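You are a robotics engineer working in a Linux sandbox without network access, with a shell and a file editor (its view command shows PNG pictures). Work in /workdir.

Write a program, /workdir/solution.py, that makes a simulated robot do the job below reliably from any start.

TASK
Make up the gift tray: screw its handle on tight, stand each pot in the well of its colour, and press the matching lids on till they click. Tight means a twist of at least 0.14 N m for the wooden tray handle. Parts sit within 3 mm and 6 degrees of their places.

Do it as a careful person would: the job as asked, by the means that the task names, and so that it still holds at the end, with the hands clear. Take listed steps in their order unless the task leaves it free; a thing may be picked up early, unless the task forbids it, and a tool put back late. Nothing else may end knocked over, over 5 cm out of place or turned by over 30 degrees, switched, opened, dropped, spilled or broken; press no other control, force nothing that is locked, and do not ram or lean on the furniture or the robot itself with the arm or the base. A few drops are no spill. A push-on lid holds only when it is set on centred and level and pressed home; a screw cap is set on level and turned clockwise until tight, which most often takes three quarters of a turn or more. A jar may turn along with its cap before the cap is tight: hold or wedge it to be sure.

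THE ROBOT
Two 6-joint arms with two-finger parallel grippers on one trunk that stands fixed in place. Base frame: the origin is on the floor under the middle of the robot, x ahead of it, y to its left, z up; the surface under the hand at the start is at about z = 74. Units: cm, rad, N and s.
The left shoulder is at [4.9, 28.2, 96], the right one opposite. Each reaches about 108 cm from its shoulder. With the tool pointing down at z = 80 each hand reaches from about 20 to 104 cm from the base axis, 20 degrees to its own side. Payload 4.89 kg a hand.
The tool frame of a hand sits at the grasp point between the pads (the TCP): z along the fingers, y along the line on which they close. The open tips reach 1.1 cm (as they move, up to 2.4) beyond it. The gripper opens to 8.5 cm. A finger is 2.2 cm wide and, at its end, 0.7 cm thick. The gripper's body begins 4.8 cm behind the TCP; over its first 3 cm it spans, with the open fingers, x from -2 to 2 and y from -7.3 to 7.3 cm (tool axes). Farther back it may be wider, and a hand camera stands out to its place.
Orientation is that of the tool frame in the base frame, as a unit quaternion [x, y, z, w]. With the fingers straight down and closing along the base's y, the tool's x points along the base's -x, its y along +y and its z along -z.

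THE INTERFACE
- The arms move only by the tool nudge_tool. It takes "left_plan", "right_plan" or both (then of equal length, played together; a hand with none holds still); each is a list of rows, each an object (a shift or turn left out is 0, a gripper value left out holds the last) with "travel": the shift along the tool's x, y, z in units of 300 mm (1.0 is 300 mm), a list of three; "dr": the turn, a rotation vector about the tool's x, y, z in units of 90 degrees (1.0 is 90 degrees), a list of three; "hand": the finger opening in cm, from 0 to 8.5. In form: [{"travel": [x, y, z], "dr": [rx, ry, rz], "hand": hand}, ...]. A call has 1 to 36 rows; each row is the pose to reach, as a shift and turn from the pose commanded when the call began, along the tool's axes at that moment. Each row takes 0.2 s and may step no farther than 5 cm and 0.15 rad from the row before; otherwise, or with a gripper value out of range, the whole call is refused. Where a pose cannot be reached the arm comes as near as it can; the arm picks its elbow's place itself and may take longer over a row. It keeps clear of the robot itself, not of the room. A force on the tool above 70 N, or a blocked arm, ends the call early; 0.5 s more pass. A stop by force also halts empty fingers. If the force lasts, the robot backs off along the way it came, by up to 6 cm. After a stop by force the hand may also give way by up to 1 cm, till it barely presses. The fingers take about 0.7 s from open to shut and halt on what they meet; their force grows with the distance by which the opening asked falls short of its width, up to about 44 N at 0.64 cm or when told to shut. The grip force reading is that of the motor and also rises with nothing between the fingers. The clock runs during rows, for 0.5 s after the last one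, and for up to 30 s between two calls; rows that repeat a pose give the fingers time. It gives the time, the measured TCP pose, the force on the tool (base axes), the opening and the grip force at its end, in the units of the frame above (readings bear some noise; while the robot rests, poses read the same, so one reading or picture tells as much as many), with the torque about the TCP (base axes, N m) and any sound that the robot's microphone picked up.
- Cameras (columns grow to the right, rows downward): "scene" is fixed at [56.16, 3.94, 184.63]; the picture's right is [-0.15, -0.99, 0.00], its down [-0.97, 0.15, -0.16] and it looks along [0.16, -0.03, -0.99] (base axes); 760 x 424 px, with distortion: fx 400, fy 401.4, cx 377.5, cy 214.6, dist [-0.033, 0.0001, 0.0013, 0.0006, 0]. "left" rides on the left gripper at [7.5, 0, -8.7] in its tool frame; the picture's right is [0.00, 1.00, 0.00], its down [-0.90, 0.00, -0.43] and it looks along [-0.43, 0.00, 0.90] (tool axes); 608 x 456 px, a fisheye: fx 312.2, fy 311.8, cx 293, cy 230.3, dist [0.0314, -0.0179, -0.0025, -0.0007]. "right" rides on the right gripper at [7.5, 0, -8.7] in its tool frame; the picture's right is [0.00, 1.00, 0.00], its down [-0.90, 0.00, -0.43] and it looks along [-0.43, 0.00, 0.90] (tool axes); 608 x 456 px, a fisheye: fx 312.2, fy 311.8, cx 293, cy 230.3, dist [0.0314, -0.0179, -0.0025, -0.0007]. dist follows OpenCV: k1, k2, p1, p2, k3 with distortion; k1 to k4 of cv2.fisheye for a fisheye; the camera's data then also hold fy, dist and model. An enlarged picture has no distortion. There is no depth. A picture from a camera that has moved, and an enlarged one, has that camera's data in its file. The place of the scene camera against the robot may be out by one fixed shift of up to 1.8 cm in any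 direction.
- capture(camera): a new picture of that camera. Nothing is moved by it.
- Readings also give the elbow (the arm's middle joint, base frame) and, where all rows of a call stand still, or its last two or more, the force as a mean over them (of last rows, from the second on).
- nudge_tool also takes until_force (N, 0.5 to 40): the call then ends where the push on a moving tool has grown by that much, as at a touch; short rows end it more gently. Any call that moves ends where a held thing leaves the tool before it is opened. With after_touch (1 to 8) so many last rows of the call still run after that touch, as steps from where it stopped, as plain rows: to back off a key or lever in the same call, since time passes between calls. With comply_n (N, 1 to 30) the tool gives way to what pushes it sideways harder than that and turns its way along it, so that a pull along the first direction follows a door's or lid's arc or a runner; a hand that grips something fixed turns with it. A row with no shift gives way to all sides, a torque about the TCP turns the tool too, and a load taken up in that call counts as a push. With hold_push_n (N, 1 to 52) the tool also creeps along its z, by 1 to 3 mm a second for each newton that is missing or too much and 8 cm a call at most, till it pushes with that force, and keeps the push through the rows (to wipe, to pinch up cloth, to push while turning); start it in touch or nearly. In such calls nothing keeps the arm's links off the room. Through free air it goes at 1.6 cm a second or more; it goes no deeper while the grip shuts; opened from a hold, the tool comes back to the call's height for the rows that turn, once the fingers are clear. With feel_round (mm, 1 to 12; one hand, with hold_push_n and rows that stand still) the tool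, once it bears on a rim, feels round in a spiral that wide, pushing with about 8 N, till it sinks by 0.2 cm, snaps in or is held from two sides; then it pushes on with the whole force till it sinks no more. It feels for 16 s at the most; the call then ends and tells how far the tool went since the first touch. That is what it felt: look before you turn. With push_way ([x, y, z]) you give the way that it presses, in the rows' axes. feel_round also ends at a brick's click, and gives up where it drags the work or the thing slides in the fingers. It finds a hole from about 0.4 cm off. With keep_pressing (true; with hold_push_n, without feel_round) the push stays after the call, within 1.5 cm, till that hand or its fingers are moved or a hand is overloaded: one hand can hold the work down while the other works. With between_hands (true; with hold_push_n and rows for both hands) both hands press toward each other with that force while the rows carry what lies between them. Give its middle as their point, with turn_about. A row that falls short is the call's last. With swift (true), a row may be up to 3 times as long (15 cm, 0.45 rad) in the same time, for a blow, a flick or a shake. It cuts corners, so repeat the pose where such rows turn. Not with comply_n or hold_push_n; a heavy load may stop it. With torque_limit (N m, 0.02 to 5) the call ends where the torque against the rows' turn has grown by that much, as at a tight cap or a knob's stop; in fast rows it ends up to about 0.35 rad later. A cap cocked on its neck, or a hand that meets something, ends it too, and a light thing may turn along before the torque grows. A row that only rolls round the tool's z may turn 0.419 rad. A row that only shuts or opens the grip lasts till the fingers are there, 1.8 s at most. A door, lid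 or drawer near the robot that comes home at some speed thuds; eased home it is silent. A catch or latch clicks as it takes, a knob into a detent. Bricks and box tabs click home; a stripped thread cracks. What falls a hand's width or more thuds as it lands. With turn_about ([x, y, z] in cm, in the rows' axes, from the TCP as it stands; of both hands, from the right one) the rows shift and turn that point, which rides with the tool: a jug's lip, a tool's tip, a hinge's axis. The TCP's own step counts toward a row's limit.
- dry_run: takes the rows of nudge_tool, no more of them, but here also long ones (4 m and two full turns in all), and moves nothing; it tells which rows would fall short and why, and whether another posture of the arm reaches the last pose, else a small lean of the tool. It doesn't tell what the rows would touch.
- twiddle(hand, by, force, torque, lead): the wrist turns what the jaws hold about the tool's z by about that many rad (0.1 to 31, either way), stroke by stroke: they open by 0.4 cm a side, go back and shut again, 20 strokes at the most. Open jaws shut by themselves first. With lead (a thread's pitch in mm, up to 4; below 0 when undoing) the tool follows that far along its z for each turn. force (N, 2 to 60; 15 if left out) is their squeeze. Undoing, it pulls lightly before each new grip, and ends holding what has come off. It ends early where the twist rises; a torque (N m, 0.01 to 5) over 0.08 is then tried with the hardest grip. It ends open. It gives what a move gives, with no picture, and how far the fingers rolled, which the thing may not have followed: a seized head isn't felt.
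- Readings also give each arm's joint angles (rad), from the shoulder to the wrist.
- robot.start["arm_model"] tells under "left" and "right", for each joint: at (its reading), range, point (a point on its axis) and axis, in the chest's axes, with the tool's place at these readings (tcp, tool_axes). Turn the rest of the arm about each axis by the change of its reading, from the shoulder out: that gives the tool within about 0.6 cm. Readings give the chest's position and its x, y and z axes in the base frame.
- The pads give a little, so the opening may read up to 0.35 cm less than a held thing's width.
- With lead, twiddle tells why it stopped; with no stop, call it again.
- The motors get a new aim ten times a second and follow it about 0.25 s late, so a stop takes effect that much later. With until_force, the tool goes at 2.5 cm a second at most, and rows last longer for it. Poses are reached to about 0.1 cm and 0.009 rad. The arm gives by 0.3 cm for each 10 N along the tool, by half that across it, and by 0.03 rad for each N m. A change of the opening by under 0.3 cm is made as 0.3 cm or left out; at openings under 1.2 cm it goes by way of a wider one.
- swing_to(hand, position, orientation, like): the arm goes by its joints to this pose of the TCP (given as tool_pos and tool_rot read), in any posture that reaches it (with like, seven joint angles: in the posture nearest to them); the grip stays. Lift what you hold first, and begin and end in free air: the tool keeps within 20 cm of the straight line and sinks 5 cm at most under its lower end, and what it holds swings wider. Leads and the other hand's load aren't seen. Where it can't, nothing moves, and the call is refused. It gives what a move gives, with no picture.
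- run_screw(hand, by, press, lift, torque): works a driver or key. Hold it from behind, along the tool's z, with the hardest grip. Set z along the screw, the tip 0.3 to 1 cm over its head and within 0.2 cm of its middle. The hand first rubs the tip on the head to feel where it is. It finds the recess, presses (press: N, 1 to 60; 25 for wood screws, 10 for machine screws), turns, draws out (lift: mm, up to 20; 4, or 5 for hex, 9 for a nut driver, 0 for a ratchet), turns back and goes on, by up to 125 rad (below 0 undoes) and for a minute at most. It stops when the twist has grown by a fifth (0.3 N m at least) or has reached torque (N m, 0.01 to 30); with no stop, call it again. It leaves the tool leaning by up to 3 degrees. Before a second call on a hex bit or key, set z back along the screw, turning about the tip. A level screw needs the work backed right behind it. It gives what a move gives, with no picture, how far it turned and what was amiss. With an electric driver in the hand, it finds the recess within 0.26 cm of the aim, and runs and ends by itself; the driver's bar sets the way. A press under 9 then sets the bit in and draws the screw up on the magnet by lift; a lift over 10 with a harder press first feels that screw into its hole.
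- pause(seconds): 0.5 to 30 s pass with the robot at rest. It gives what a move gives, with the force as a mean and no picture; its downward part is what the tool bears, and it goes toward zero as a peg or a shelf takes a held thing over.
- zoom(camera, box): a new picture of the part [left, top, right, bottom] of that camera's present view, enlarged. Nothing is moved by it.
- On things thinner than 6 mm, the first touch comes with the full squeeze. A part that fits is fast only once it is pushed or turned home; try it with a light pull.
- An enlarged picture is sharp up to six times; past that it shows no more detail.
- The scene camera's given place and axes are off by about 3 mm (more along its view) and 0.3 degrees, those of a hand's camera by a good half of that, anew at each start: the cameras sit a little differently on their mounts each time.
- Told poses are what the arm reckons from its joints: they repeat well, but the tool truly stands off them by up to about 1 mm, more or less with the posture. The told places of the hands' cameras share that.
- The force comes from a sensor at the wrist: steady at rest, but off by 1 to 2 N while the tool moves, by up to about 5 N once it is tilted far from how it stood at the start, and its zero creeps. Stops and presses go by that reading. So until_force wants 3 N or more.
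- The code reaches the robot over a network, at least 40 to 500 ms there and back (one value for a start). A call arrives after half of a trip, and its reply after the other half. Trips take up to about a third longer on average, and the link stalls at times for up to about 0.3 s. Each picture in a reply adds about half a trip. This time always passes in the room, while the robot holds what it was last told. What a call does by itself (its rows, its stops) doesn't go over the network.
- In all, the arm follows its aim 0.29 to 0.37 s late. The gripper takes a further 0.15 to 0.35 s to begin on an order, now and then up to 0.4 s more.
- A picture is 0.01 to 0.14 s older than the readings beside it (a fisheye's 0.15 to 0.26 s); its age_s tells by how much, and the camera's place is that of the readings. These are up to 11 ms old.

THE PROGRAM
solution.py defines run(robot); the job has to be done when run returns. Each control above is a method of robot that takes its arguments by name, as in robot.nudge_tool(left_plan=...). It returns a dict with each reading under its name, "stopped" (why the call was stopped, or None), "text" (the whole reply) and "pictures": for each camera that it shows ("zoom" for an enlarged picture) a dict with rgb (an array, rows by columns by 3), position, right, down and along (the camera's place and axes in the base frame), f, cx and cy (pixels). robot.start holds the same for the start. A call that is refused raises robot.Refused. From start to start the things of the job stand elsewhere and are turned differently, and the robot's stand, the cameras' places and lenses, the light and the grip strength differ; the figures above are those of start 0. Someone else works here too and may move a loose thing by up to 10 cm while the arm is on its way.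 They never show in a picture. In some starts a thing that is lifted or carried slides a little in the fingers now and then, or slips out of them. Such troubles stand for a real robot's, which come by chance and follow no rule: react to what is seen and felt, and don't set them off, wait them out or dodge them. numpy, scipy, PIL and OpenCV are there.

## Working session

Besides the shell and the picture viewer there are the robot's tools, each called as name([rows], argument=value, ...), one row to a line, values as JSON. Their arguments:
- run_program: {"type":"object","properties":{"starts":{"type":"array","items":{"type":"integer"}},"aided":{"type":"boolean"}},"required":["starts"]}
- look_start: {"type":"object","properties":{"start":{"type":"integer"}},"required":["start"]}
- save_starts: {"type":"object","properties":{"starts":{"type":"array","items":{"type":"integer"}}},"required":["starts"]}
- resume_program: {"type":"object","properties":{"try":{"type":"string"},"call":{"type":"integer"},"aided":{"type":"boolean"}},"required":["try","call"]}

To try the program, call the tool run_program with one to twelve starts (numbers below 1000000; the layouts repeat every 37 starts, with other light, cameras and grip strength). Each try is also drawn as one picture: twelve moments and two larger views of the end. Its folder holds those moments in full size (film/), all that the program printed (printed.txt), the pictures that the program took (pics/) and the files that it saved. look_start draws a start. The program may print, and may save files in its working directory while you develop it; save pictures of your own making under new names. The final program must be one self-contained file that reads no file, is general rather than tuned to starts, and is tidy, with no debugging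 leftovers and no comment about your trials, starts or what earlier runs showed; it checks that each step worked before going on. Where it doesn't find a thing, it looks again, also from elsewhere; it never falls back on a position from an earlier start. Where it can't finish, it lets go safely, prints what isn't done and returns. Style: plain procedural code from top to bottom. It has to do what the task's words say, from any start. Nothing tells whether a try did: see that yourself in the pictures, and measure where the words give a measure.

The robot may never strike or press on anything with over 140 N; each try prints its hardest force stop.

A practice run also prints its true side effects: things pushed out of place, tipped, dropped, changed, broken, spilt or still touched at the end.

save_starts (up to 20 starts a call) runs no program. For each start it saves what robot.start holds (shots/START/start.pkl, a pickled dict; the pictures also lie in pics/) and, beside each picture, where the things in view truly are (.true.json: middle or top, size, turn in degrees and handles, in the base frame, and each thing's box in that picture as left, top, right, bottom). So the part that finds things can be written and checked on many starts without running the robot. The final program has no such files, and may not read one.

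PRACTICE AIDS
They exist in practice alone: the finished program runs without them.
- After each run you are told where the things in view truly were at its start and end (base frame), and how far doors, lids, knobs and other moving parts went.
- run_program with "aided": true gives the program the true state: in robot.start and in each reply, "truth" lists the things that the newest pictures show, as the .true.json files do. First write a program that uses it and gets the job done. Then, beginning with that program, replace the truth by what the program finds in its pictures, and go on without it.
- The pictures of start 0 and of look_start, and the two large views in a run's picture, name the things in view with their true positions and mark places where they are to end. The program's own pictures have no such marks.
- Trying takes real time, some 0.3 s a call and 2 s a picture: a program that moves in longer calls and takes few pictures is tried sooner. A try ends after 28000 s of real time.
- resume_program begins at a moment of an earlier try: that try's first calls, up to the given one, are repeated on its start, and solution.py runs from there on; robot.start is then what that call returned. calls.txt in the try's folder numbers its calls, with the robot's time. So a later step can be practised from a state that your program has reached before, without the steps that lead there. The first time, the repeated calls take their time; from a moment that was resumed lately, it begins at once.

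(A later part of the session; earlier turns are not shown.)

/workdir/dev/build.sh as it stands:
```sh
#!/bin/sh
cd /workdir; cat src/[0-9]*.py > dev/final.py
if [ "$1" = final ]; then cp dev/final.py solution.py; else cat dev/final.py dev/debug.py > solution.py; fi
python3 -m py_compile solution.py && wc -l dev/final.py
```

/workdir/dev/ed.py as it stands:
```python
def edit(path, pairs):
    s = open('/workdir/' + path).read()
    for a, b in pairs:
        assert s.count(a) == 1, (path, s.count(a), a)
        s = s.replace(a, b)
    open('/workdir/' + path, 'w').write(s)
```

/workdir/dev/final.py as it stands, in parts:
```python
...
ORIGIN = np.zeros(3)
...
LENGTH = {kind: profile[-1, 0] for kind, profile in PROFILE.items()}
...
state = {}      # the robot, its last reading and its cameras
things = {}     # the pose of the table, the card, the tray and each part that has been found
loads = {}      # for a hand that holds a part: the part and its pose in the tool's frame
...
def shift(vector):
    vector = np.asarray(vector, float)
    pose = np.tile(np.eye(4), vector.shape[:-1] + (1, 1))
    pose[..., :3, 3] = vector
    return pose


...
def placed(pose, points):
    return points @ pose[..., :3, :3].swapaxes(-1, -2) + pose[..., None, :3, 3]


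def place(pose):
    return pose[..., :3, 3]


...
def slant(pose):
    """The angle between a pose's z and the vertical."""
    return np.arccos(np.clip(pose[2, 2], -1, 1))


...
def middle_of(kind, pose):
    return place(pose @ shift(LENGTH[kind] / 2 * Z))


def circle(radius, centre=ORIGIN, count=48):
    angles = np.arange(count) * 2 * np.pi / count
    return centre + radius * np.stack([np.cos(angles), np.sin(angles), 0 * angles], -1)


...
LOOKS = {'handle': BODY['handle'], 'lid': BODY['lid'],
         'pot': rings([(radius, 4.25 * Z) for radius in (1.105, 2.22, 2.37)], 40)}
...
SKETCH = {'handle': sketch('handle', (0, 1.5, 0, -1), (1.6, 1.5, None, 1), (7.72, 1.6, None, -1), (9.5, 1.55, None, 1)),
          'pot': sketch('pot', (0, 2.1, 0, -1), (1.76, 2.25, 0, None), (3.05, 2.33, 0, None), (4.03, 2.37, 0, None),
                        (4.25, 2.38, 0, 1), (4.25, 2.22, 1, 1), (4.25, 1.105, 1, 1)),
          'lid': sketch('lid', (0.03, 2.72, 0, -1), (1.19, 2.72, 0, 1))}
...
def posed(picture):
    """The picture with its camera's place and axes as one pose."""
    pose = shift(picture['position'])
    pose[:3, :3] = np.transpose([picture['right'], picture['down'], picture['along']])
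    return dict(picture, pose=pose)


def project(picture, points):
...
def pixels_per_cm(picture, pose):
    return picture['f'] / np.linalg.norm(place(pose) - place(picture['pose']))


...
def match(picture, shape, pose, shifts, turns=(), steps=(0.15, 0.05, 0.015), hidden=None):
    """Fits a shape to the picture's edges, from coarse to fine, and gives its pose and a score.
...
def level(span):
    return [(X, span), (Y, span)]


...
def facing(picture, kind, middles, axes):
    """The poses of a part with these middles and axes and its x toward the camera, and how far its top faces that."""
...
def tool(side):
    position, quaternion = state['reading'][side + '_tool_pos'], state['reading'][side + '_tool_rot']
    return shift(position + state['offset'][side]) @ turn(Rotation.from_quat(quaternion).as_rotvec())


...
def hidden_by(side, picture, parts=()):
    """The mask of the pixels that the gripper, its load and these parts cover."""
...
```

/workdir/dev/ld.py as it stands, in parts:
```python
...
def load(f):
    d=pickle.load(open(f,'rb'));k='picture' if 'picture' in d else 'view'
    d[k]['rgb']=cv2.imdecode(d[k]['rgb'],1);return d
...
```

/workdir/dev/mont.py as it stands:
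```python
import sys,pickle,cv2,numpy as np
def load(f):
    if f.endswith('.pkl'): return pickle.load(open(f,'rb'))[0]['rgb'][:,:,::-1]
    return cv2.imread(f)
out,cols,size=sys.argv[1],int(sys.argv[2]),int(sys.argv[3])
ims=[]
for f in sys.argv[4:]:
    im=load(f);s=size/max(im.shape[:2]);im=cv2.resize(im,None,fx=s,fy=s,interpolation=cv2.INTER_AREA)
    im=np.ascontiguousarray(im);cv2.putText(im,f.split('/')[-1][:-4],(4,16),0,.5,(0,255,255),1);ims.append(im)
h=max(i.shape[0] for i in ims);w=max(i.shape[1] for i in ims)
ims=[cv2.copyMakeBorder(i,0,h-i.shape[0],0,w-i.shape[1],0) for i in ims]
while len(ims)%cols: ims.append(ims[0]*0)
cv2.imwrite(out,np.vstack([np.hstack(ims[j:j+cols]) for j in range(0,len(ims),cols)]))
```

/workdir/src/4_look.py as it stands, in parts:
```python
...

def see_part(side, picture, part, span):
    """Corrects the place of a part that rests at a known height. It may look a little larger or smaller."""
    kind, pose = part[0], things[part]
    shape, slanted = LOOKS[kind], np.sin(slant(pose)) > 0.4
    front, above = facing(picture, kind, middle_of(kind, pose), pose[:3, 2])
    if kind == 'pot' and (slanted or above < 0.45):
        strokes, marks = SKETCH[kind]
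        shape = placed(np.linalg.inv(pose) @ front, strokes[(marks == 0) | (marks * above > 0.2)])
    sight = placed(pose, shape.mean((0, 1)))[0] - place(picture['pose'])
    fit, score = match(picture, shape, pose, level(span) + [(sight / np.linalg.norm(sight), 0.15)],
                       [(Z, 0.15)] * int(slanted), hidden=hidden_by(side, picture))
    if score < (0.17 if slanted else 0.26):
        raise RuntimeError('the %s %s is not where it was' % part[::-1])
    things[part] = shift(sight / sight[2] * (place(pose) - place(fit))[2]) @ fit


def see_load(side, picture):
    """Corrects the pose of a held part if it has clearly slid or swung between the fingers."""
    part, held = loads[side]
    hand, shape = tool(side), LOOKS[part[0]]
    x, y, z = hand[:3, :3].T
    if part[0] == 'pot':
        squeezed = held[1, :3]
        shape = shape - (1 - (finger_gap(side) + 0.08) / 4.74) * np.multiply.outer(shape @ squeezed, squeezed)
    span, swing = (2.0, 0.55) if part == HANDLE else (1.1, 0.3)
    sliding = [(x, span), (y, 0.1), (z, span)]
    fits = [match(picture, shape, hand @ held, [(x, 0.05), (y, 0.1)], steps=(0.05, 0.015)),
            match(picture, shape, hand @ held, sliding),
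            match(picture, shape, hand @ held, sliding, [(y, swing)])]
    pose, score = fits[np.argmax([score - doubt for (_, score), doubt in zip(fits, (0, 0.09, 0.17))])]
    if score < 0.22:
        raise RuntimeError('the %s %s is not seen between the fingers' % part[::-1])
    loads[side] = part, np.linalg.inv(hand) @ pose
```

View /workdir/tmp_a.jpg

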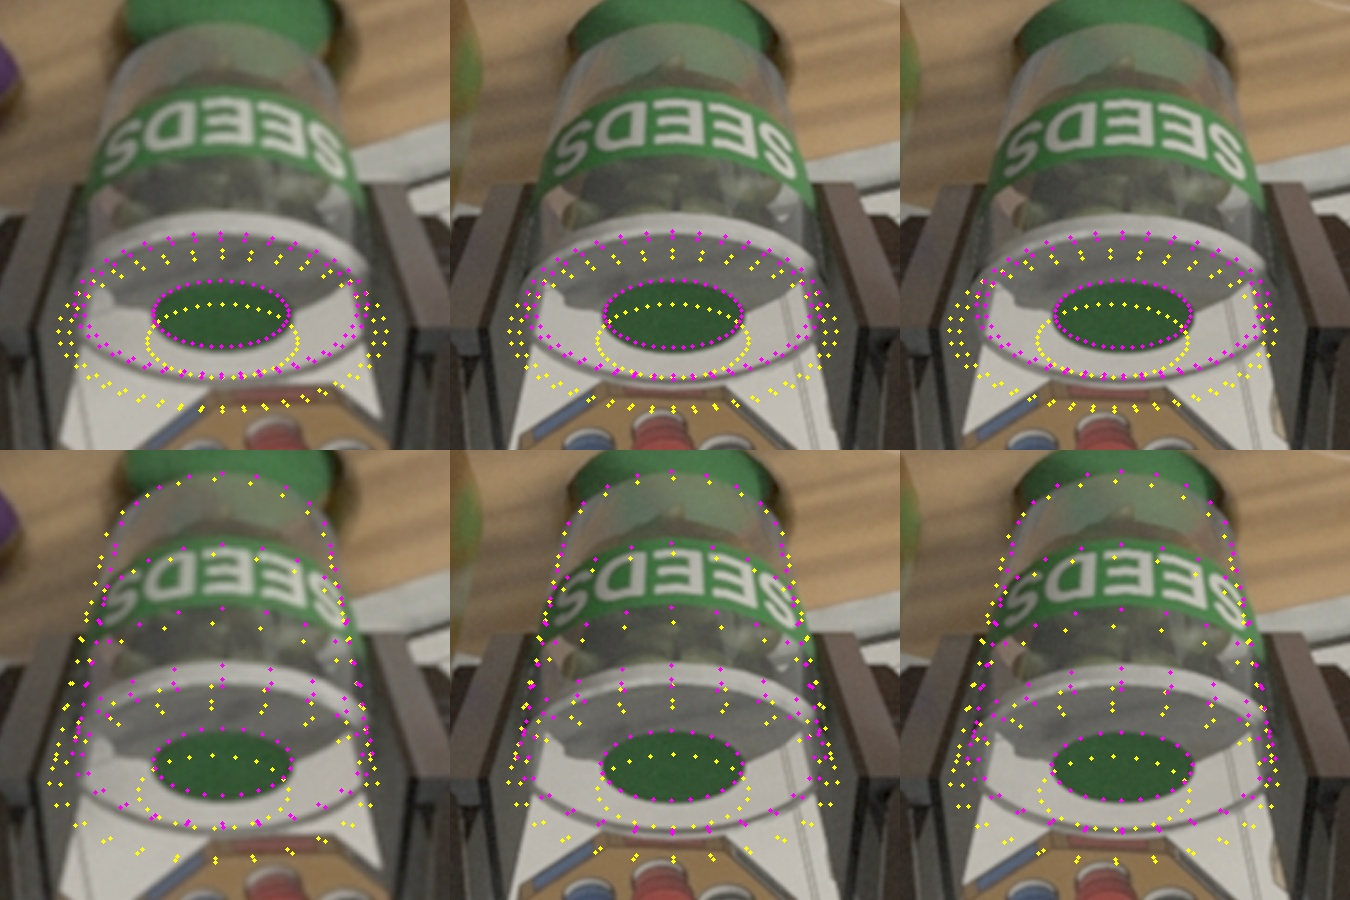

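```bash
cd /workdir && cat > dev/loadstat.py <<'E'
import sys,glob,pickle,re,numpy as np,collections
sys.path.insert(0,'/workdir/dev'); import final as F
from final import *
groups=collections.defaultdict(list)
for f in sorted(glob.glob('runs/0[23]*/m*_see_load.pk')):
    m=re.match(r'(.*)/m(\d+)_',f); groups[m[1],m[2]].append(f)
rows=[]
for (run,n),fs in groups.items():
    if len(fs)!=3: continue
    try: ds=[pickle.load(open(f,'rb')) for f in sorted(fs,key=lambda f:int(f.split('_')[-3]))]
    except Exception as e: continue
    d=ds[0]; side=d['picture']['side']
    if side not in d['loads']: continue
    part,held=d['loads'][side]; kind=part[0]; pose=d['pose']; hand=d['tools'][side]
    pic=d['picture']; top=placed(pose,LENGTH[kind]*Z)[0]; sight=top-place(pic['pose']); dist=np.linalg.norm(sight); sight/=dist
    cross=np.cross(hand[:3,1],sight)
    mv=[placed(x['out'],LENGTH[kind]*Z)[0]-top for x in ds]
    tilt=np.degrees(np.arctan2(-held[0,2],-held[2,2]))
    rows.append(dict(file=fs[0],run=run[5:],n=int(n),kind=kind,colour=part[1],tilt=tilt,scores=[x['score'] for x in ds],depth=mv[1]@sight,cross=mv[1]@cross,dz=mv[1][2],ppc=pixels_per_cm(pic,pose),
      pick=int(np.argmax(np.array([x['score'] for x in ds])-[0,.09,.17]))))
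pickle.dump(rows,open('dev/loadrows.pk','wb'))
for kind in ('pot','lid','handle'):
    R=[r for r in rows if r['kind']==kind]; print(kind,len(R),'picked',collections.Counter(r['pick'] for r in R))
    by=collections.defaultdict(list)
    for r in R:
        if r['pick']==0: by[int(round(r['tilt']/7.5))].append(r)
    for k in sorted(by):
        a=np.array([[r['scores'][0],r['scores'][1],r['depth'],r['cross']] for r in by[k]])
        print('  tilt %4.0f n %3d'%(k*7.5,len(a)),'mean',a.mean(0).round(2),'sd',a.std(0).round(2))
    if kind!='handle':
      for r in R:
        if r['pick']: print('   ',r['run'],r['n'],r['colour'],'tilt %.0f'%r['tilt'],np.round(r['scores'],2),'depth %.2f cross %.2f dz %.2f'%(r['depth'],r['cross'],r['dz']),r['pick'])
E
python dev/loadstat.py | cut -c1-130 | head -120
```

```text
Traceback (most recent call last):
  File "/workdir/dev/loadstat.py", line 12, in <module>
    d=ds[0]; side=d['picture']['side']
                  ~~~~~~~~~~~~^^^^^^^^
KeyError: 'side'
```

```bash
cd /workdir && sed -i "s/d=ds\[0\]; side=d\['picture'\]\['side'\]/d=ds[0]; side=d['picture'].get('side')/" dev/loadstat.py && python dev/loadstat.py | cut -c1-130 | head -100
```

```text
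pot 282 picked Counter({0: 277, 1: 5})
  tilt  -30 n  18 mean [ 0.6   0.62 -0.1   0.02] sd [0.03 0.02 0.07 0.02]
  tilt  -22 n   2 mean [ 0.52  0.55 -0.18  0.04] sd [0.05 0.06 0.02 0.01]
  tilt  -15 n   5 mean [ 0.52  0.54 -0.17  0.08] sd [0.02 0.03 0.04 0.02]
  tilt   -8 n   9 mean [ 0.48  0.51 -0.2   0.04] sd [0.03 0.02 0.06 0.03]
  tilt    0 n 154 mean [ 0.5   0.52 -0.14  0.01] sd [0.05 0.05 0.06 0.04]
  tilt    8 n  48 mean [ 0.49  0.5  -0.04  0.02] sd [0.06 0.06 0.19 0.04]
  tilt   15 n  29 mean [0.48 0.5  0.12 0.02] sd [0.07 0.07 0.35 0.05]
  tilt   22 n  12 mean [0.51 0.53 0.24 0.02] sd [0.05 0.05 0.38 0.06]
    029_start53 191 black tilt 0 [0.48 0.59 0.59] depth -0.22 cross -0.01 dz 0.17 1
    029_start76 147 yellow tilt -22 [0.47 0.58 0.58] depth -0.28 cross 0.01 dz 0.27 1
    033_start85 183 purple tilt -30 [0.46 0.6  0.6 ] depth -0.40 cross -0.04 dz 0.41 1
    033_start87 369 white tilt 0 [0.39 0.49 0.49] depth -0.20 cross 0.01 dz 0.14 1
    033_start88 187 purple tilt -22 [0.34 0.65 0.65] depth -0.75 cross -0.03 dz 0.72 1
lid 263 picked Counter({0: 246, 1: 16, 2: 1})
  tilt  -30 n  42 mean [0.6  0.6  0.04 0.01] sd [0.03 0.04 0.07 0.05]
  tilt  -22 n   8 mean [ 0.6   0.61 -0.02  0.01] sd [0.02 0.02 0.05 0.04]
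  tilt  -15 n   6 mean [ 0.59  0.6  -0.07  0.03] sd [0.06 0.04 0.03 0.03]
  tilt   -8 n   6 mean [ 0.58  0.6  -0.07 -0.  ] sd [0.04 0.04 0.04 0.04]
  tilt    0 n 120 mean [ 0.55  0.59 -0.09 -0.  ] sd [0.08 0.08 0.15 0.05]
  tilt    8 n  31 mean [ 0.56  0.59 -0.1  -0.  ] sd [0.05 0.05 0.05 0.03]
  tilt   15 n  17 mean [ 0.52  0.55 -0.12 -0.  ] sd [0.08 0.07 0.04 0.03]
  tilt   22 n  16 mean [ 0.56  0.58 -0.07  0.  ] sd [0.05 0.04 0.08 0.03]
    028_start46 388 white tilt -0 [0.17 0.37 0.4 ] depth -0.43 cross -0.29 dz 0.51 1
    028_start50 349 yellow tilt -0 [0.5  0.62 0.62] depth -0.12 cross -0.09 dz 0.15 1
    028_start51 311 blue tilt 0 [0.49 0.63 0.65] depth -0.16 cross -0.08 dz 0.17 1
    028_start52 386 white tilt 0 [0.3  0.39 0.38] depth -0.14 cross -0.04 dz 0.13 1
    029_start55 335 red tilt 0 [0.52 0.61 0.61] depth -0.18 cross -0.05 dz 0.17 1
    029_start56 297 yellow tilt -0 [0.47 0.59 0.6 ] depth -0.19 cross -0.03 dz 0.17 1
    029_start74 372 blue tilt -30 [0.45 0.67 0.67] depth 0.02 cross -0.16 dz 0.00 1
    029_start74 453 white tilt -0 [0.49 0.6  0.62] depth -0.13 cross -0.03 dz 0.12 1
    029_start76 394 white tilt 8 [0.27 0.4  0.36] depth -0.24 cross -0.01 dz 0.18 1
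    030_start77 366 blue tilt -30 [0.57 0.68 0.68] depth -0.02 cross -0.14 dz 0.03 1
    030_start78 453 red tilt 0 [0.49 0.6  0.6 ] depth -0.15 cross -0.05 dz 0.15 1
    033_start83 641 white tilt 0 [0.31 0.44 0.43] depth -0.15 cross 0.01 dz 0.11 1
    035_start111 455 white tilt -0 [0.44 0.58 0.58] depth -0.16 cross -0.08 dz 0.18 1
    035_start123 330 yellow tilt -0 [0.42 0.6  0.6 ] depth -0.26 cross -0.03 dz 0.22 1
    035_start63 384 yellow tilt -0 [0.33 0.59 0.61] depth -0.54 cross -0.14 dz 0.52 1
    035_start64 319 green tilt 15 [0.3  0.48 0.6 ] depth 0.61 cross 0.13 dz -0.49 2
    035_start64 579 black tilt -0 [0.48 0.59 0.57] depth -0.17 cross -0.04 dz 0.16 1
handle 143 picked Counter({0: 138, 1: 5})
  tilt   45 n   2 mean [0.54 0.55 0.09 0.04] sd [0.   0.02 0.02 0.04]
  tilt   52 n  98 mean [0.54 0.56 0.09 0.04] sd [0.04 0.03 0.08 0.06]
  tilt   68 n  38 mean [0.58 0.6  0.08 0.04] sd [0.03 0.03 0.08 0.06]
```

```bash
cd /workdir && cat > dev/loadtest.py <<'E'
import sys,glob,pickle,re,numpy as np,collections,cv2
sys.path.insert(0,'/workdir/dev'); import final as F
from final import *
from multiprocessing import Pool
rows=[r for r in pickle.load(open('dev/loadrows.pk','rb')) if r['kind']=='pot']
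rng=np.random.default_rng(0)
rows=[r for r in rows if r['tilt']>11 or r['pick'] or rng.random()<(0.3 if abs(r['tilt'])>4 else 0.1)]
def one(r):
    d=pickle.load(open(r['file'],'rb')); p=dict(d['picture'],rgb=cv2.imdecode(d['picture']['rgb'],1)); side=p['side']
    part,held=d['loads'][side]; hand=d['tools'][side]; true=hand@held; x,y,z=hand[:3,:3].T
    F.state.update(reading={side+'_tool_pos':place(hand),side+'_tool_rot':Rotation.from_matrix(hand[:3,:3]).as_quat(),side+'_finger_gap':4.44},offset={side:ORIGIN})
    hid=hidden_by(side,p)
    pose=shift(0.3*Z)@true
    front,above=facing(p,'pot',middle_of('pot',pose),pose[:3,2]); strokes,marks=SKETCH['pot']
    sk=placed(np.linalg.inv(pose)@front,strokes[(marks==0)|(marks*above>0.2)])
    ahead=np.cross(y,Z); out=[]
    for shape,h in ((LOOKS['pot'],None),(sk,None),(sk,hid),(np.vstack([sk,LOOKS['pot']]),None)):
        sq=held[1,:3]; shape=shape-(1-(4.44+0.08)/4.74)*np.multiply.outer(shape@sq,sq)
        for sl in ([(x,1.1),(y,.1),(z,1.1)],[(Z,1.1),(y,.1)]):
            f,s=match(p,shape,pose,sl,hidden=h); e=place(f)-place(true); out.append((s,e@ahead,e[2]))
    return r,above[0],np.array(out)
res=Pool(2).map(one,rows); pickle.dump(res,open('dev/loadtest.pk','wb'))
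by=collections.defaultdict(list)
for r,a,o in res:
    if not r['pick']: by[int(round(r['tilt']/7.5))].append((a,o))
for k in sorted(by):
    o=np.array([o for a,o in by[k]]); print('tilt %.0f n %d above %.2f'%(k*7.5,len(o),np.mean([a for a,o in by[k]])))
    for i,name in enumerate(('rings','sketch','sk+hid','both')):
        print('   %-7s'%name,' | '.join('s %.2f(min %.2f) ahead %5.2f±%.2f dz %5.2f±%.2f'%(o[:,j,0].mean(),o[:,j,0].min(),o[:,j,1].mean(),o[:,j,1].std(),o[:,j,2].mean(),o[:,j,2].std()) for j in (2*i,2*i+1)))
for r,a,o in res:
    if r['pick']: print(r['run'],r['n'],'%.0f'%r['tilt'],o[[0,1,2,3]].round(2).tolist())
E
python dev/loadtest.py
```

```text
tilt -30 n 2 above 0.99
   rings   s 0.61(min 0.60) ahead -0.05±0.00 dz  0.14±0.00 | s 0.56(min 0.54) ahead -0.00±0.00 dz  0.06±0.00
   sketch  s 0.43(min 0.42) ahead -0.06±0.00 dz  0.19±0.03 | s 0.37(min 0.37) ahead -0.00±0.00 dz  0.08±0.00
   sk+hid  s 0.48(min 0.47) ahead -0.06±0.01 dz  0.17±0.02 | s 0.42(min 0.41) ahead -0.00±0.00 dz  0.04±0.02
   both    s 0.52(min 0.51) ahead -0.06±0.00 dz  0.16±0.00 | s 0.46(min 0.45) ahead -0.00±0.00 dz  0.07±0.01
tilt -15 n 3 above 0.93
   rings   s 0.54(min 0.52) ahead -0.17±0.02 dz  0.19±0.04 | s 0.43(min 0.41) ahead -0.00±0.00 dz -0.11±0.03
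   sketch  s 0.47(min 0.45) ahead -0.17±0.03 dz  0.22±0.05 | s 0.36(min 0.35) ahead  0.00±0.00 dz -0.10±0.01
   sk+hid  s 0.50(min 0.49) ahead -0.16±0.02 dz  0.20±0.04 | s 0.39(min 0.36) ahead  0.00±0.00 dz -0.10±0.01
   both    s 0.50(min 0.49) ahead -0.17±0.03 dz  0.20±0.06 | s 0.39(min 0.37) ahead -0.00±0.00 dz -0.09±0.01
tilt -8 n 3 above 0.89
   rings   s 0.52(min 0.50) ahead -0.16±0.04 dz  0.20±0.01 | s 0.45(min 0.45) ahead -0.00±0.00 dz -0.01±0.04
   sketch  s 0.46(min 0.44) ahead -0.13±0.04 dz  0.16±0.02 | s 0.40(min 0.37) ahead -0.00±0.00 dz -0.04±0.08
   sk+hid  s 0.49(min 0.47) ahead -0.14±0.05 dz  0.18±0.04 | s 0.41(min 0.37) ahead  0.00±0.00 dz -0.01±0.04
   both    s 0.49(min 0.47) ahead -0.14±0.04 dz  0.18±0.01 | s 0.42(min 0.40) ahead -0.00±0.00 dz -0.01±0.05
tilt 0 n 16 above 0.82
   rings   s 0.52(min 0.35) ahead -0.11±0.04 dz  0.13±0.04 | s 0.48(min 0.30) ahead -0.00±0.00 dz  0.00±0.04
   sketch  s 0.47(min 0.34) ahead -0.12±0.04 dz  0.13±0.04 | s 0.43(min 0.29) ahead -0.00±0.00 dz -0.02±0.05
   sk+hid  s 0.53(min 0.33) ahead -0.11±0.04 dz  0.12±0.03 | s 0.48(min 0.28) ahead -0.00±0.00 dz -0.01±0.06
   both    s 0.49(min 0.34) ahead -0.11±0.04 dz  0.12±0.04 | s 0.45(min 0.29) ahead  0.00±0.00 dz -0.00±0.04
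tilt 8 n 13 above 0.74
   rings   s 0.52(min 0.47) ahead -0.02±0.22 dz -0.01±0.19 | s 0.51(min 0.40) ahead  0.00±0.00 dz -0.03±0.05
   sketch  s 0.48(min 0.43) ahead -0.12±0.07 dz  0.10±0.09 | s 0.47(min 0.36) ahead  0.00±0.00 dz -0.04±0.06
   sk+hid  s 0.53(min 0.46) ahead -0.09±0.08 dz  0.05±0.09 | s 0.50(min 0.37) ahead  0.00±0.00 dz -0.03±0.06
   both    s 0.50(min 0.45) ahead -0.10±0.10 dz  0.07±0.08 | s 0.48(min 0.38) ahead  0.00±0.00 dz -0.03±0.05
tilt 15 n 29 above 0.65
   rings   s 0.50(min 0.31) ahead  0.09±0.24 dz -0.07±0.18 | s 0.49(min 0.31) ahead -0.00±0.00 dz -0.01±0.05
   sketch  s 0.46(min 0.32) ahead -0.11±0.13 dz  0.04±0.12 | s 0.44(min 0.32) ahead -0.00±0.00 dz -0.06±0.06
   sk+hid  s 0.52(min 0.31) ahead -0.12±0.11 dz  0.06±0.10 | s 0.49(min 0.32) ahead  0.00±0.00 dz -0.04±0.06
   both    s 0.47(min 0.32) ahead -0.09±0.11 dz  0.04±0.10 | s 0.46(min 0.31) ahead  0.00±0.00 dz -0.03±0.06
tilt 22 n 12 above 0.56
   rings   s 0.53(min 0.43) ahead  0.17±0.34 dz -0.11±0.21 | s 0.51(min 0.41) ahead  0.00±0.00 dz  0.00±0.04
   sketch  s 0.47(min 0.42) ahead -0.09±0.12 dz  0.06±0.05 | s 0.45(min 0.39) ahead  0.00±0.00 dz  0.00±0.05
   sk+hid  s 0.54(min 0.48) ahead -0.09±0.16 dz  0.06±0.07 | s 0.52(min 0.44) ahead -0.00±0.00 dz -0.00±0.05
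   both    s 0.49(min 0.42) ahead -0.03±0.16 dz  0.02±0.09 | s 0.48(min 0.39) ahead  0.00±0.00 dz  0.00±0.05
029_start53 191 0 [[0.56, -0.21, 0.28], [0.43, -0.0, 0.01], [0.5, -0.22, 0.29], [0.39, 0.0, 0.01]]
029_start76 147 -22 [[0.57, -0.09, 0.26], [0.46, 0.0, 0.07], [0.49, -0.09, 0.28], [0.42, 0.0, 0.03]]
033_start85 183 -30 [[0.6, -0.02, 0.46], [0.59, -0.0, 0.42], [0.44, -0.04, 0.5], [0.41, 0.0, 0.42]]
033_start87 369 0 [[0.49, -0.18, 0.21], [0.36, 0.0, 0.01], [0.46, -0.18, 0.23], [0.37, -0.0, -0.02]]
033_start88 187 -22 [[0.65, -0.18, 0.7], [0.44, -0.0, 0.37], [0.51, -0.2, 0.71], [0.4, -0.0, 0.37]]
```

```bash
cd /workdir && cat > dev/loadtest2.py <<'E'
import sys,glob,pickle,re,numpy as np,collections,cv2
sys.path.insert(0,'/workdir/dev'); import final as F
from final import *
from multiprocessing import Pool
rows=[r for r in pickle.load(open('dev/loadrows.pk','rb')) if r['kind']=='pot' and not r['pick']]
rng=np.random.default_rng(0)
rows=[r for r in rows if r['tilt']>11 or rng.random()<(0.3 if abs(r['tilt'])>4 else 0.1)]
SL=[(0,0),(0,-.3),(0,-.6),(.4,-.1),(-.4,-.2)]
def one(r):
    d=pickle.load(open(r['file'],'rb')); p=dict(d['picture'],rgb=cv2.imdecode(d['picture']['rgb'],1)); side=p['side']
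    part,held=d['loads'][side]; hand=d['tools'][side]; true=hand@held; x,y,z=hand[:3,:3].T
    ahead=np.cross(y,Z); out=[]
    for a,b in SL:
        pose=shift(-a*ahead-b*Z)@true
        front,above=facing(p,'pot',middle_of('pot',pose),pose[:3,2]); strokes,marks=SKETCH['pot']
        sk=placed(np.linalg.inv(pose)@front,strokes[(marks==0)|(marks*above>0.2)])
        o=[]
        for shape in (LOOKS['pot'],sk):
            sq=held[1,:3]; shape=shape-(1-(4.44+0.08)/4.74)*np.multiply.outer(shape@sq,sq)
            for k,sl in enumerate(([(x,.05),(y,.1)],[(Z,1.1),(y,.1)],[(x,1.1),(y,.1),(z,1.1)])):
                f,s=match(p,shape,pose,sl,**({} if k else dict(steps=(.05,.015)))); e=place(f)-place(true); o.append((s,e@ahead,e[2]))
        out.append(o)
    return r,above[0],np.array(out)
res=Pool(2).map(one,rows); pickle.dump(res,open('dev/loadtest2.pk','wb'))
E
python dev/loadtest2.py; cat > dev/lt3.py <<'E'
import pickle,numpy as np
res=pickle.load(open('dev/loadtest2.pk','rb'))
def ev(limit,doubts,flat):
    line=''
    for k in range(5):
        e=[]
        for r,a,o in res:
            if (a<0.7)!=flat: continue
            c=o[k,3:] if a<limit else o[k,:3]
            e.append(c[np.argmax(c[:,0]-doubts)][1:])
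        e=np.abs(e); line+=' | %.2f %2d%% z%.2f'%(e[:,0].mean(),100*np.mean(e[:,0]>0.3),e[:,1].mean())
    return line
for flat in (True,False):
    print('flat' if flat else 'steep')
    for limit,doubts in ((0,(0,9,.09)),(0,(0,.05,.09)),(0,(0,.05,.11)),(.7,(0,9,.09)),(.7,(0,.05,.09)),(.8,(0,.05,.09)),(.7,(0,.06,.09)),(.7,(0,.05,.11)),(2,(0,.05,.09))):
        print('%3.1f %-16s'%(limit,doubts),ev(limit,np.array(doubts),flat))
E
python dev/lt3.py
```

```text
flat
0.0 (0, 9, 0.09)      | 0.04  0% z0.01 | 0.23 26% z0.17 | 0.23 29% z0.16 | 0.30 41% z0.14 | 0.21 21% z0.16
0.0 (0, 0.05, 0.09)   | 0.04  0% z0.01 | 0.03  2% z0.06 | 0.03  2% z0.06 | 0.30 43% z0.14 | 0.34 73% z0.24
0.0 (0, 0.05, 0.11)   | 0.04  0% z0.01 | 0.01  0% z0.05 | 0.01  0% z0.05 | 0.29 43% z0.13 | 0.36 82% z0.25
0.7 (0, 9, 0.09)      | 0.05  0% z0.01 | 0.14  7% z0.10 | 0.15  4% z0.09 | 0.24  9% z0.13 | 0.14  7% z0.09
0.7 (0, 0.05, 0.09)   | 0.05  0% z0.01 | 0.02  2% z0.07 | 0.02  0% z0.06 | 0.25 12% z0.13 | 0.18 21% z0.12
0.8 (0, 0.05, 0.09)   | 0.05  0% z0.01 | 0.02  2% z0.07 | 0.02  0% z0.06 | 0.25 12% z0.13 | 0.18 21% z0.12
0.7 (0, 0.06, 0.09)   | 0.05  0% z0.01 | 0.03  2% z0.08 | 0.03  2% z0.07 | 0.24  9% z0.13 | 0.17 17% z0.12
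0.7 (0, 0.05, 0.11)   | 0.05  0% z0.01 | 0.01  0% z0.07 | 0.00  0% z0.06 | 0.27 14% z0.14 | 0.23 36% z0.16
2.0 (0, 0.05, 0.09)   | 0.05  0% z0.01 | 0.02  2% z0.07 | 0.02  0% z0.06 | 0.25 12% z0.13 | 0.18 21% z0.12
steep
0.0 (0, 9, 0.09)      | 0.04  0% z0.01 | 0.15  5% z0.16 | 0.13  2% z0.14 | 0.16  5% z0.14 | 0.13  5% z0.14
0.0 (0, 0.05, 0.09)   | 0.04  0% z0.01 | 0.06  2% z0.10 | 0.06  0% z0.09 | 0.19 16% z0.16 | 0.16 13% z0.17
0.0 (0, 0.05, 0.11)   | 0.04  0% z0.01 | 0.05  2% z0.09 | 0.04  0% z0.07 | 0.19 16% z0.16 | 0.17 18% z0.18
0.7 (0, 9, 0.09)      | 0.04  0% z0.01 | 0.15  5% z0.16 | 0.13  2% z0.14 | 0.16  5% z0.14 | 0.13  5% z0.14
0.7 (0, 0.05, 0.09)   | 0.04  0% z0.01 | 0.06  2% z0.10 | 0.06  0% z0.09 | 0.19 16% z0.16 | 0.16 13% z0.17
0.8 (0, 0.05, 0.09)   | 0.04  0% z0.01 | 0.07  0% z0.11 | 0.06  0% z0.09 | 0.16  8% z0.15 | 0.12  0% z0.14
0.7 (0, 0.06, 0.09)   | 0.04  0% z0.01 | 0.08  2% z0.11 | 0.07  0% z0.09 | 0.18 10% z0.15 | 0.16 13% z0.17
0.7 (0, 0.05, 0.11)   | 0.04  0% z0.01 | 0.05  2% z0.09 | 0.04  0% z0.07 | 0.19 16% z0.16 | 0.17 18% z0.18
2.0 (0, 0.05, 0.09)   | 0.05  0% z0.01 | 0.07  0% z0.13 | 0.06  0% z0.10 | 0.16  2% z0.15 | 0.12  0% z0.13
```

```bash
cd /workdir && cat > dev/parttest.py <<'E'
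import sys,glob,pickle,re,numpy as np,collections,cv2
sys.path.insert(0,'/workdir/dev'); import final as F
from final import *
from multiprocessing import Pool
fs=sorted(glob.glob('runs/02[89]*/m*_see_part.pk')+glob.glob('runs/03[035]*/m*_see_part.pk'))
def one(f):
    d=pickle.load(open(f,'rb')); p=d['picture']; side=p['side']
    part=[k for k,v in d['things'].items() if not isinstance(k,str) and np.allclose(v,d['pose'])]
    if not part or part[0][0]!='pot' or slant(d['pose'])>0.4: return
    part=part[0]; pose=d['pose']; front,above=facing(p,'pot',middle_of('pot',pose),pose[:3,2])
    if above>0.85: return
    p=dict(p,rgb=cv2.imdecode(p['rgb'],1)); hand=d['tools'][side]
    F.loads.clear(); F.loads.update(d['loads'])
    F.state.update(reading={side+'_tool_pos':place(hand),side+'_tool_rot':Rotation.from_matrix(hand[:3,:3]).as_quat(),side+'_finger_gap':5.4 if d['loads'] else 6},offset={side:ORIGIN})
    strokes,marks=SKETCH['pot']; sk=placed(np.linalg.inv(pose)@front,strokes[(marks==0)|(marks*above>0.2)]); o=[]
    for shape in (LOOKS['pot'],sk):
        sight=placed(pose,shape.mean((0,1)))[0]-place(p['pose'])
        fit,s=match(p,shape,pose,level(0.9)+[(sight/np.linalg.norm(sight),.15)],hidden=hidden_by(side,p))
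        fit=shift(sight/sight[2]*(place(pose)-place(fit))[2])@fit; e=place(fit)-place(pose); o.append((s,e@np.cross(hand[:3,1],Z),e@hand[:3,1]))
    return f,part in d['seated'],above[0],np.array(o)
res=[r for r in Pool(2).map(one,fs,8) if r]; pickle.dump(res,open('dev/parttest.pk','wb'))
for st in (False,True):
  for lo,hi in ((0,.45),(.45,.6),(.6,.7),(.7,.8),(.8,.85)):
    o=np.array([o for f,s,a,o in res if s==st and lo<=a<hi and o[:,0].max()>.26])
    if len(o): print('seated',st,lo,hi,len(o),'rings %.2f min %.2f sketch %.2f min %.2f'%(o[:,0,0].mean(),o[:,0,0].min(),o[:,1,0].mean(),o[:,1,0].min()),'diff ahead %.2f±%.2f max %.2f'%((o[:,1,1]-o[:,0,1]).mean(),(o[:,1,1]-o[:,0,1]).std(),abs(o[:,1,1]-o[:,0,1]).max()))
E
time python dev/parttest.py
```

```text
seated False 0 0.45 1 rings 0.38 min 0.38 sketch 0.46 min 0.46 diff ahead -0.93±0.00 max 0.93
seated False 0.45 0.6 10 rings 0.57 min 0.44 sketch 0.48 min 0.39 diff ahead -0.02±0.02 max 0.04
seated False 0.6 0.7 28 rings 0.59 min 0.50 sketch 0.50 min 0.38 diff ahead -0.02±0.01 max 0.05
seated False 0.7 0.8 63 rings 0.58 min 0.41 sketch 0.48 min 0.36 diff ahead -0.02±0.01 max 0.04
seated False 0.8 0.85 205 rings 0.54 min 0.39 sketch 0.44 min 0.33 diff ahead -0.02±0.01 max 0.03
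seated True 0.7 0.8 2 rings 0.66 min 0.66 sketch 0.53 min 0.53 diff ahead -0.01±0.01 max 0.02
seated True 0.8 0.85 14 rings 0.61 min 0.50 sketch 0.52 min 0.42 diff ahead -0.01±0.01 max 0.03
real	0m35.462s
user	1m0.638s
sys	0m7.152s
```

```bash
cd /workdir && cat > dev/loadtest4.py <<'E'
import sys,glob,pickle,re,numpy as np,collections,cv2
sys.path.insert(0,'/workdir/dev'); import final as F
from final import *
from multiprocessing import Pool
rng=np.random.default_rng(0)
rows=[r for r in pickle.load(open('dev/loadrows.pk','rb')) if r['kind']!='pot' and not r['pick'] and rng.random()<0.3]
SL=[(0,0),(0,-.3),(0,-.6),(.3,-.1),(-.3,-.1)]
def one(r):
    d=pickle.load(open(r['file'],'rb')); p=dict(d['picture'],rgb=cv2.imdecode(d['picture']['rgb'],1)); side=p['side']
    part,held=d['loads'][side]; hand=d['tools'][side]; true=hand@held; x,y,z=hand[:3,:3].T
    ahead=np.cross(y,Z); out=[]; shape=LOOKS[part[0]]
    for a,b in SL:
        pose=shift(-a*ahead-b*Z)@true; o=[]
        for k,sl in enumerate(([(x,.05),(y,.1)],[(Z,1.1),(y,.1)],[(x,1.1),(y,.1),(z,1.1)])):
            f,s=match(p,shape,pose,sl,**({} if k else dict(steps=(.05,.015)))); e=place(f)-place(true); o.append((s,e@ahead,e[2]))
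        out.append(o)
    return r,np.array(out)
res=Pool(2).map(one,rows)
for kind in ('lid','handle'):
    print(kind)
    for doubts in ((0,9,.09),(0,.05,.09),(0,.06,.09),(0,.07,.09)):
        line=''
        for k in range(5):
            e=np.abs([o[k][np.argmax(o[k][:,0]-doubts)][1:] for r,o in res if r['kind']==kind]); line+=' | %.2f %2d%% z%.2f'%(e[:,0].mean(),100*np.mean(e[:,0]>0.2),e[:,1].mean())
        print('%-16s'%(doubts,),line)
E
time python dev/loadtest4.py
```

```text
lid
(0, 9, 0.09)      | 0.03  0% z0.01 | 0.08  1% z0.09 | 0.08  1% z0.09 | 0.08  3% z0.09 | 0.07  1% z0.08
(0, 0.05, 0.09)   | 0.03  0% z0.01 | 0.05  0% z0.07 | 0.04  0% z0.07 | 0.08  3% z0.09 | 0.07  1% z0.08
(0, 0.06, 0.09)   | 0.03  0% z0.01 | 0.05  0% z0.07 | 0.05  0% z0.07 | 0.08  3% z0.09 | 0.07  1% z0.08
(0, 0.07, 0.09)   | 0.03  0% z0.01 | 0.06  0% z0.07 | 0.05  0% z0.07 | 0.08  3% z0.09 | 0.07  1% z0.08
handle
(0, 9, 0.09)      | 0.02  0% z0.03 | 0.10  7% z0.05 | 0.10  5% z0.04 | 0.15 25% z0.05 | 0.17 61% z0.02
(0, 0.05, 0.09)   | 0.02  0% z0.03 | 0.02  5% z0.03 | 0.03  5% z0.04 | 0.15 25% z0.05 | 0.17 61% z0.03
(0, 0.06, 0.09)   | 0.02  0% z0.03 | 0.03  5% z0.03 | 0.04  5% z0.04 | 0.15 25% z0.05 | 0.17 61% z0.02
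(0, 0.07, 0.09)   | 0.02  0% z0.03 | 0.06  7% z0.04 | 0.06  5% z0.04 | 0.15 25% z0.05 | 0.17 61% z0.02
real	0m52.398s
user	1m35.850s
sys	0m5.436s
```

```bash
cd /workdir && cp -r src old/src_v7 && python - <<'E'
import sys; sys.path.insert(0,'dev')
from ed import edit
edit('src/4_look.py',[
('''def see_part(side, picture, part, span):
    """Corrects the place of a part that rests at a known height. It may look a little larger or smaller."""
    kind, pose = part[0], things[part]
    shape, slanted = LOOKS[kind], np.sin(slant(pose)) > 0.4
    front, above = facing(picture, kind, middle_of(kind, pose), pose[:3, 2])
    if kind == 'pot' and (slanted or above < 0.45):
        strokes, marks = SKETCH[kind]
        shape = placed(np.linalg.inv(pose) @ front, strokes[(marks == 0) | (marks * above > 0.2)])
''','''def looks_of(picture, kind, pose):
    """The shape by which a part shows. For a pot its top will do only where it stands and is seen from high above."""
    front, above = facing(picture, kind, middle_of(kind, pose), pose[:3, 2])
    if kind != 'pot' or slant(pose) < 0.4 and above > 0.8:
        return LOOKS[kind]
    strokes, marks = SKETCH[kind]
    return placed(np.linalg.inv(pose) @ front, strokes[(marks == 0) | (marks * above > 0.2)])


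def see_part(side, picture, part, span):
    """Corrects the place of a part that rests at a known height. It may look a little larger or smaller."""
    pose = things[part]
    shape, slanted = looks_of(picture, part[0], pose), np.sin(slant(pose)) > 0.4
'''),
('''    """Corrects the pose of a held part if it has clearly slid or swung between the fingers."""
    part, held = loads[side]
    hand, shape = tool(side), LOOKS[part[0]]
    x, y, z = hand[:3, :3].T
''','''    """Corrects the pose of a held part if it has clearly sunk, slid or swung between the fingers."""
    part, held = loads[side]
    pose = tool(side) @ held
    shape = looks_of(picture, part[0], pose)
    x, y, z = tool(side)[:3, :3].T
'''),
('''    fits = [match(picture, shape, hand @ held, [(x, 0.05), (y, 0.1)], steps=(0.05, 0.015)),
            match(picture, shape, hand @ held, sliding),
            match(picture, shape, hand @ held, sliding, [(y, swing)])]
    pose, score = fits[np.argmax([score - doubt for (_, score), doubt in zip(fits, (0, 0.09, 0.17))])]
''','''    fits = [match(picture, shape, pose, [(x, 0.05), (y, 0.1)], steps=(0.05, 0.015)),
            match(picture, shape, pose, [(Z, span), (y, 0.1)]),
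            match(picture, shape, pose, sliding),
            match(picture, shape, pose, sliding, [(y, swing)])]
    pose, score = fits[np.argmax([score - doubt for (_, score), doubt in zip(fits, (0, 0.05, 0.09, 0.17))])]
'''),
("    loads[side] = part, np.linalg.inv(hand) @ pose","    loads[side] = part, np.linalg.inv(tool(side)) @ pose")])
E
dev/build.sh final; python - <<'E'
import glob,json,subprocess
fs=[]
for s in (30,33,34,100,101,65):
    L=sorted(glob.glob('/workdir/runs/037_start%d/pics/*_zoom.json'%s),key=lambda f:int(f.split('/')[-1].split('_')[0]))
    J=[json.load(open(f)) for f in L]
    hi=[j['position'][2]>109 and 390<j['f']<400 for j in J]
    for i in range(1,len(L)):
        if hi[i] and not hi[i-1]:
            print(s,L[i-1].split('/')[-1],J[i-1]['position'])
            import shutil; t='/tmp/s%d_%s.png'%(s,L[i-1].split('/')[-1][:4]); shutil.copy(L[i-1][:-4]+'png',t); fs.append(t)
subprocess.run(['python','/workdir/dev/mont.py','/workdir/tmp_a.jpg','3','450']+fs)
E
```

```text
1392 dev/final.py
30 532_zoom.json [94.96, -31.45, 87.66]
33 458_zoom.json [84.47, -20.99, 82.88]
34 086_zoom.json [62.7, -30.83, 93.28]
100 235_zoom.json [94.57, 20.06, 78.36]
101 183_zoom.json [67.62, 19.63, 89.27]
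65 495_zoom.json [65.62, -16.06, 86.8]
```

View /workdir/tmp_a.jpg

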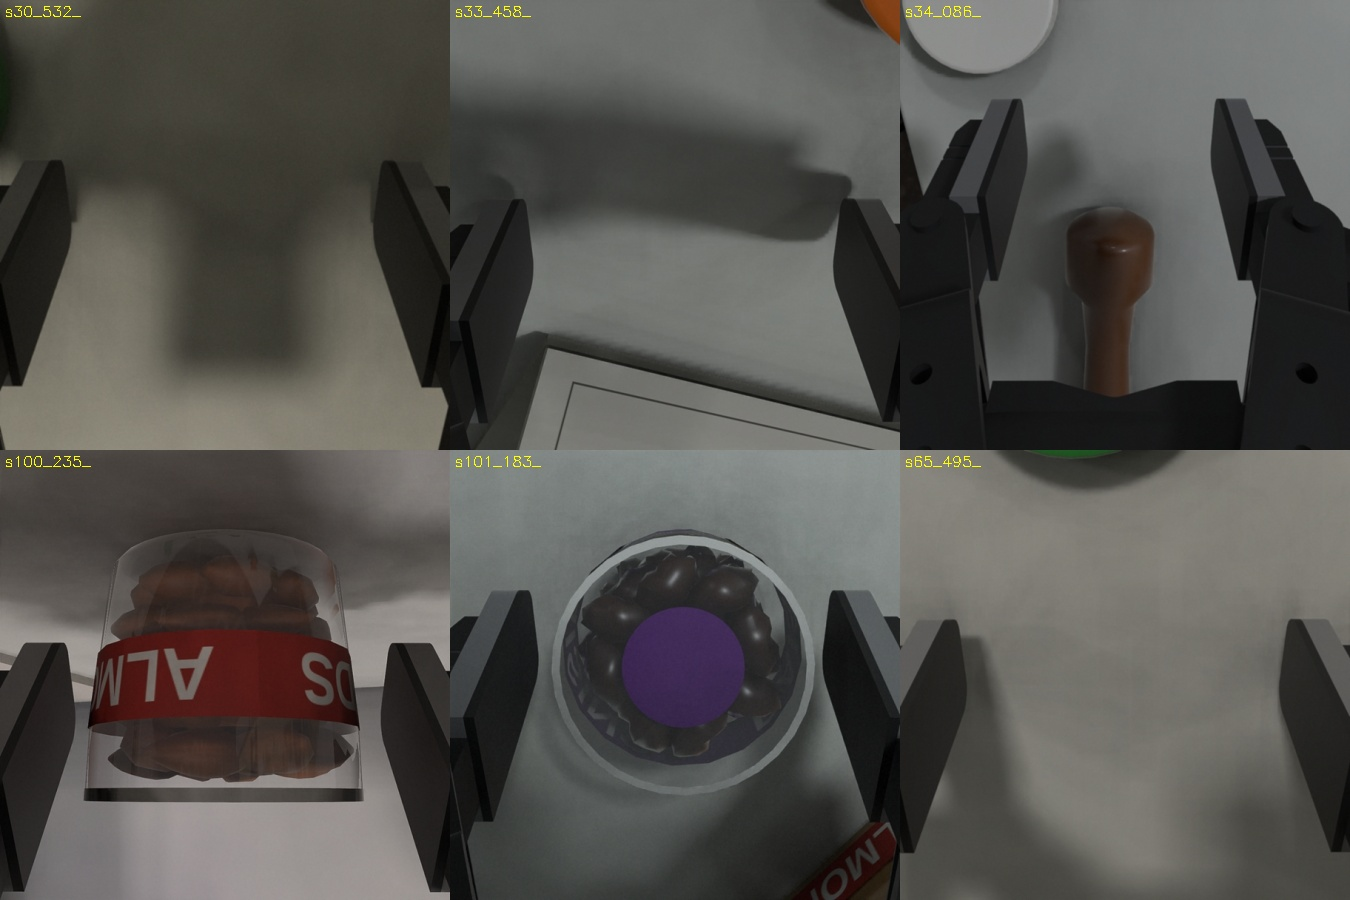

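```bash
cd /workdir && ls runs/037_start100/pics | grep png | sed -n '55,90p' | tr '\n' ' ' && cat > dev/part100.py <<'E'
import sys,json,cv2,glob,numpy as np
sys.path.insert(0,'/workdir/dev'); import final as F
from final import *
d='runs/037_start100/pics/'
def pic(f):
    j=json.load(open(f)); j['rgb']=cv2.imread(f[:-4]+'png')[:,:,::-1].copy(); return posed(j)
tiles=[]
for f in sorted(glob.glob(d+'*_zoom.json')):
    j=json.load(open(f))
    if not (np.linalg.norm(np.array(j['position'])-[106,15.7,76])<20 and j['position'][2]<90 and j['position'][0]>88): continue
    p=pic(f); pose=shift([106,15.7,74]); front,above=facing(p,'pot',middle_of('pot',pose),Z)
    shape=looks_of(p,'pot',pose); sight=placed(pose,shape.mean((0,1)))[0]-place(p['pose'])
    fit,s=match(p,shape,pose,level(.6)+[(sight/np.linalg.norm(sight),.15)])
    fit2,s2=match(p,shape,pose,level(.6)+[(Z,.3)])
    print(f[-13:],j['position'],j['f'],'above %.2f'%above[0],'%.2f'%s,place(fit).round(2),'%.2f'%s2,place(fit2).round(2),'ppc %.0f'%pixels_per_cm(p,pose))
    im=np.ascontiguousarray(p['rgb'][:,:,::-1])
    for ft,col in ((fit,(0,255,255)),(fit2,(255,0,255))):
        for u in project(p,placed(ft,shape[:,0])): cv2.circle(im,tuple(u.astype(int).tolist()),3,col,-1)
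    tiles.append(cv2.resize(im,(600,600),interpolation=cv2.INTER_AREA))
cv2.imwrite('tmp_a.jpg',np.hstack(tiles[:3]))
E
python dev/part100.py
```

```text
245_zoom.png 248_zoom.png 249_zoom.png 251_zoom.png 252_zoom.png 259_zoom.png 260_zoom.png 263_zoom.png 264_zoom.png 266_zoom.png 267_zoom.png 274_zoom.png 276_zoom.png 279_zoom.png 283_zoom.png 286_zoom.png 298_zoom.png 302_zoom.png 305_zoom.png 310_zoom.png 314_zoom.png 319_zoom.png 324_zoom.png 330_zoom.png 334_zoom.png 338_zoom.png 343_zoom.png 346_zoom.png 349_zoom.png 353_zoom.png 360_zoom.png 367_zoom.png 370_zoom.png 375_zoom.png 381_zoom.png 385_zoom.png 232_zoom.json [94.63, 19.98, 84.61] 857.0 above 0.57 0.47 [105.77  15.79  74.13] 0.47 [105.84  15.78  74.1 ] ppc 53
235_zoom.json [94.57, 20.06, 78.36] 887.1 above 0.18 0.25 [106.57  15.63  73.98] 0.45 [105.86  15.83  74.2 ] ppc 68
283_zoom.json [94.51, 20.24, 83.71] 864.6 above 0.52 0.49 [105.83  15.81  74.11] 0.49 [105.8   15.81  74.13] ppc 55
286_zoom.json [94.58, 20.09, 78.39] 886.5 above 0.18 0.24 [106.73  15.68  73.94] 0.45 [105.84  15.8   74.15] ppc 68
```

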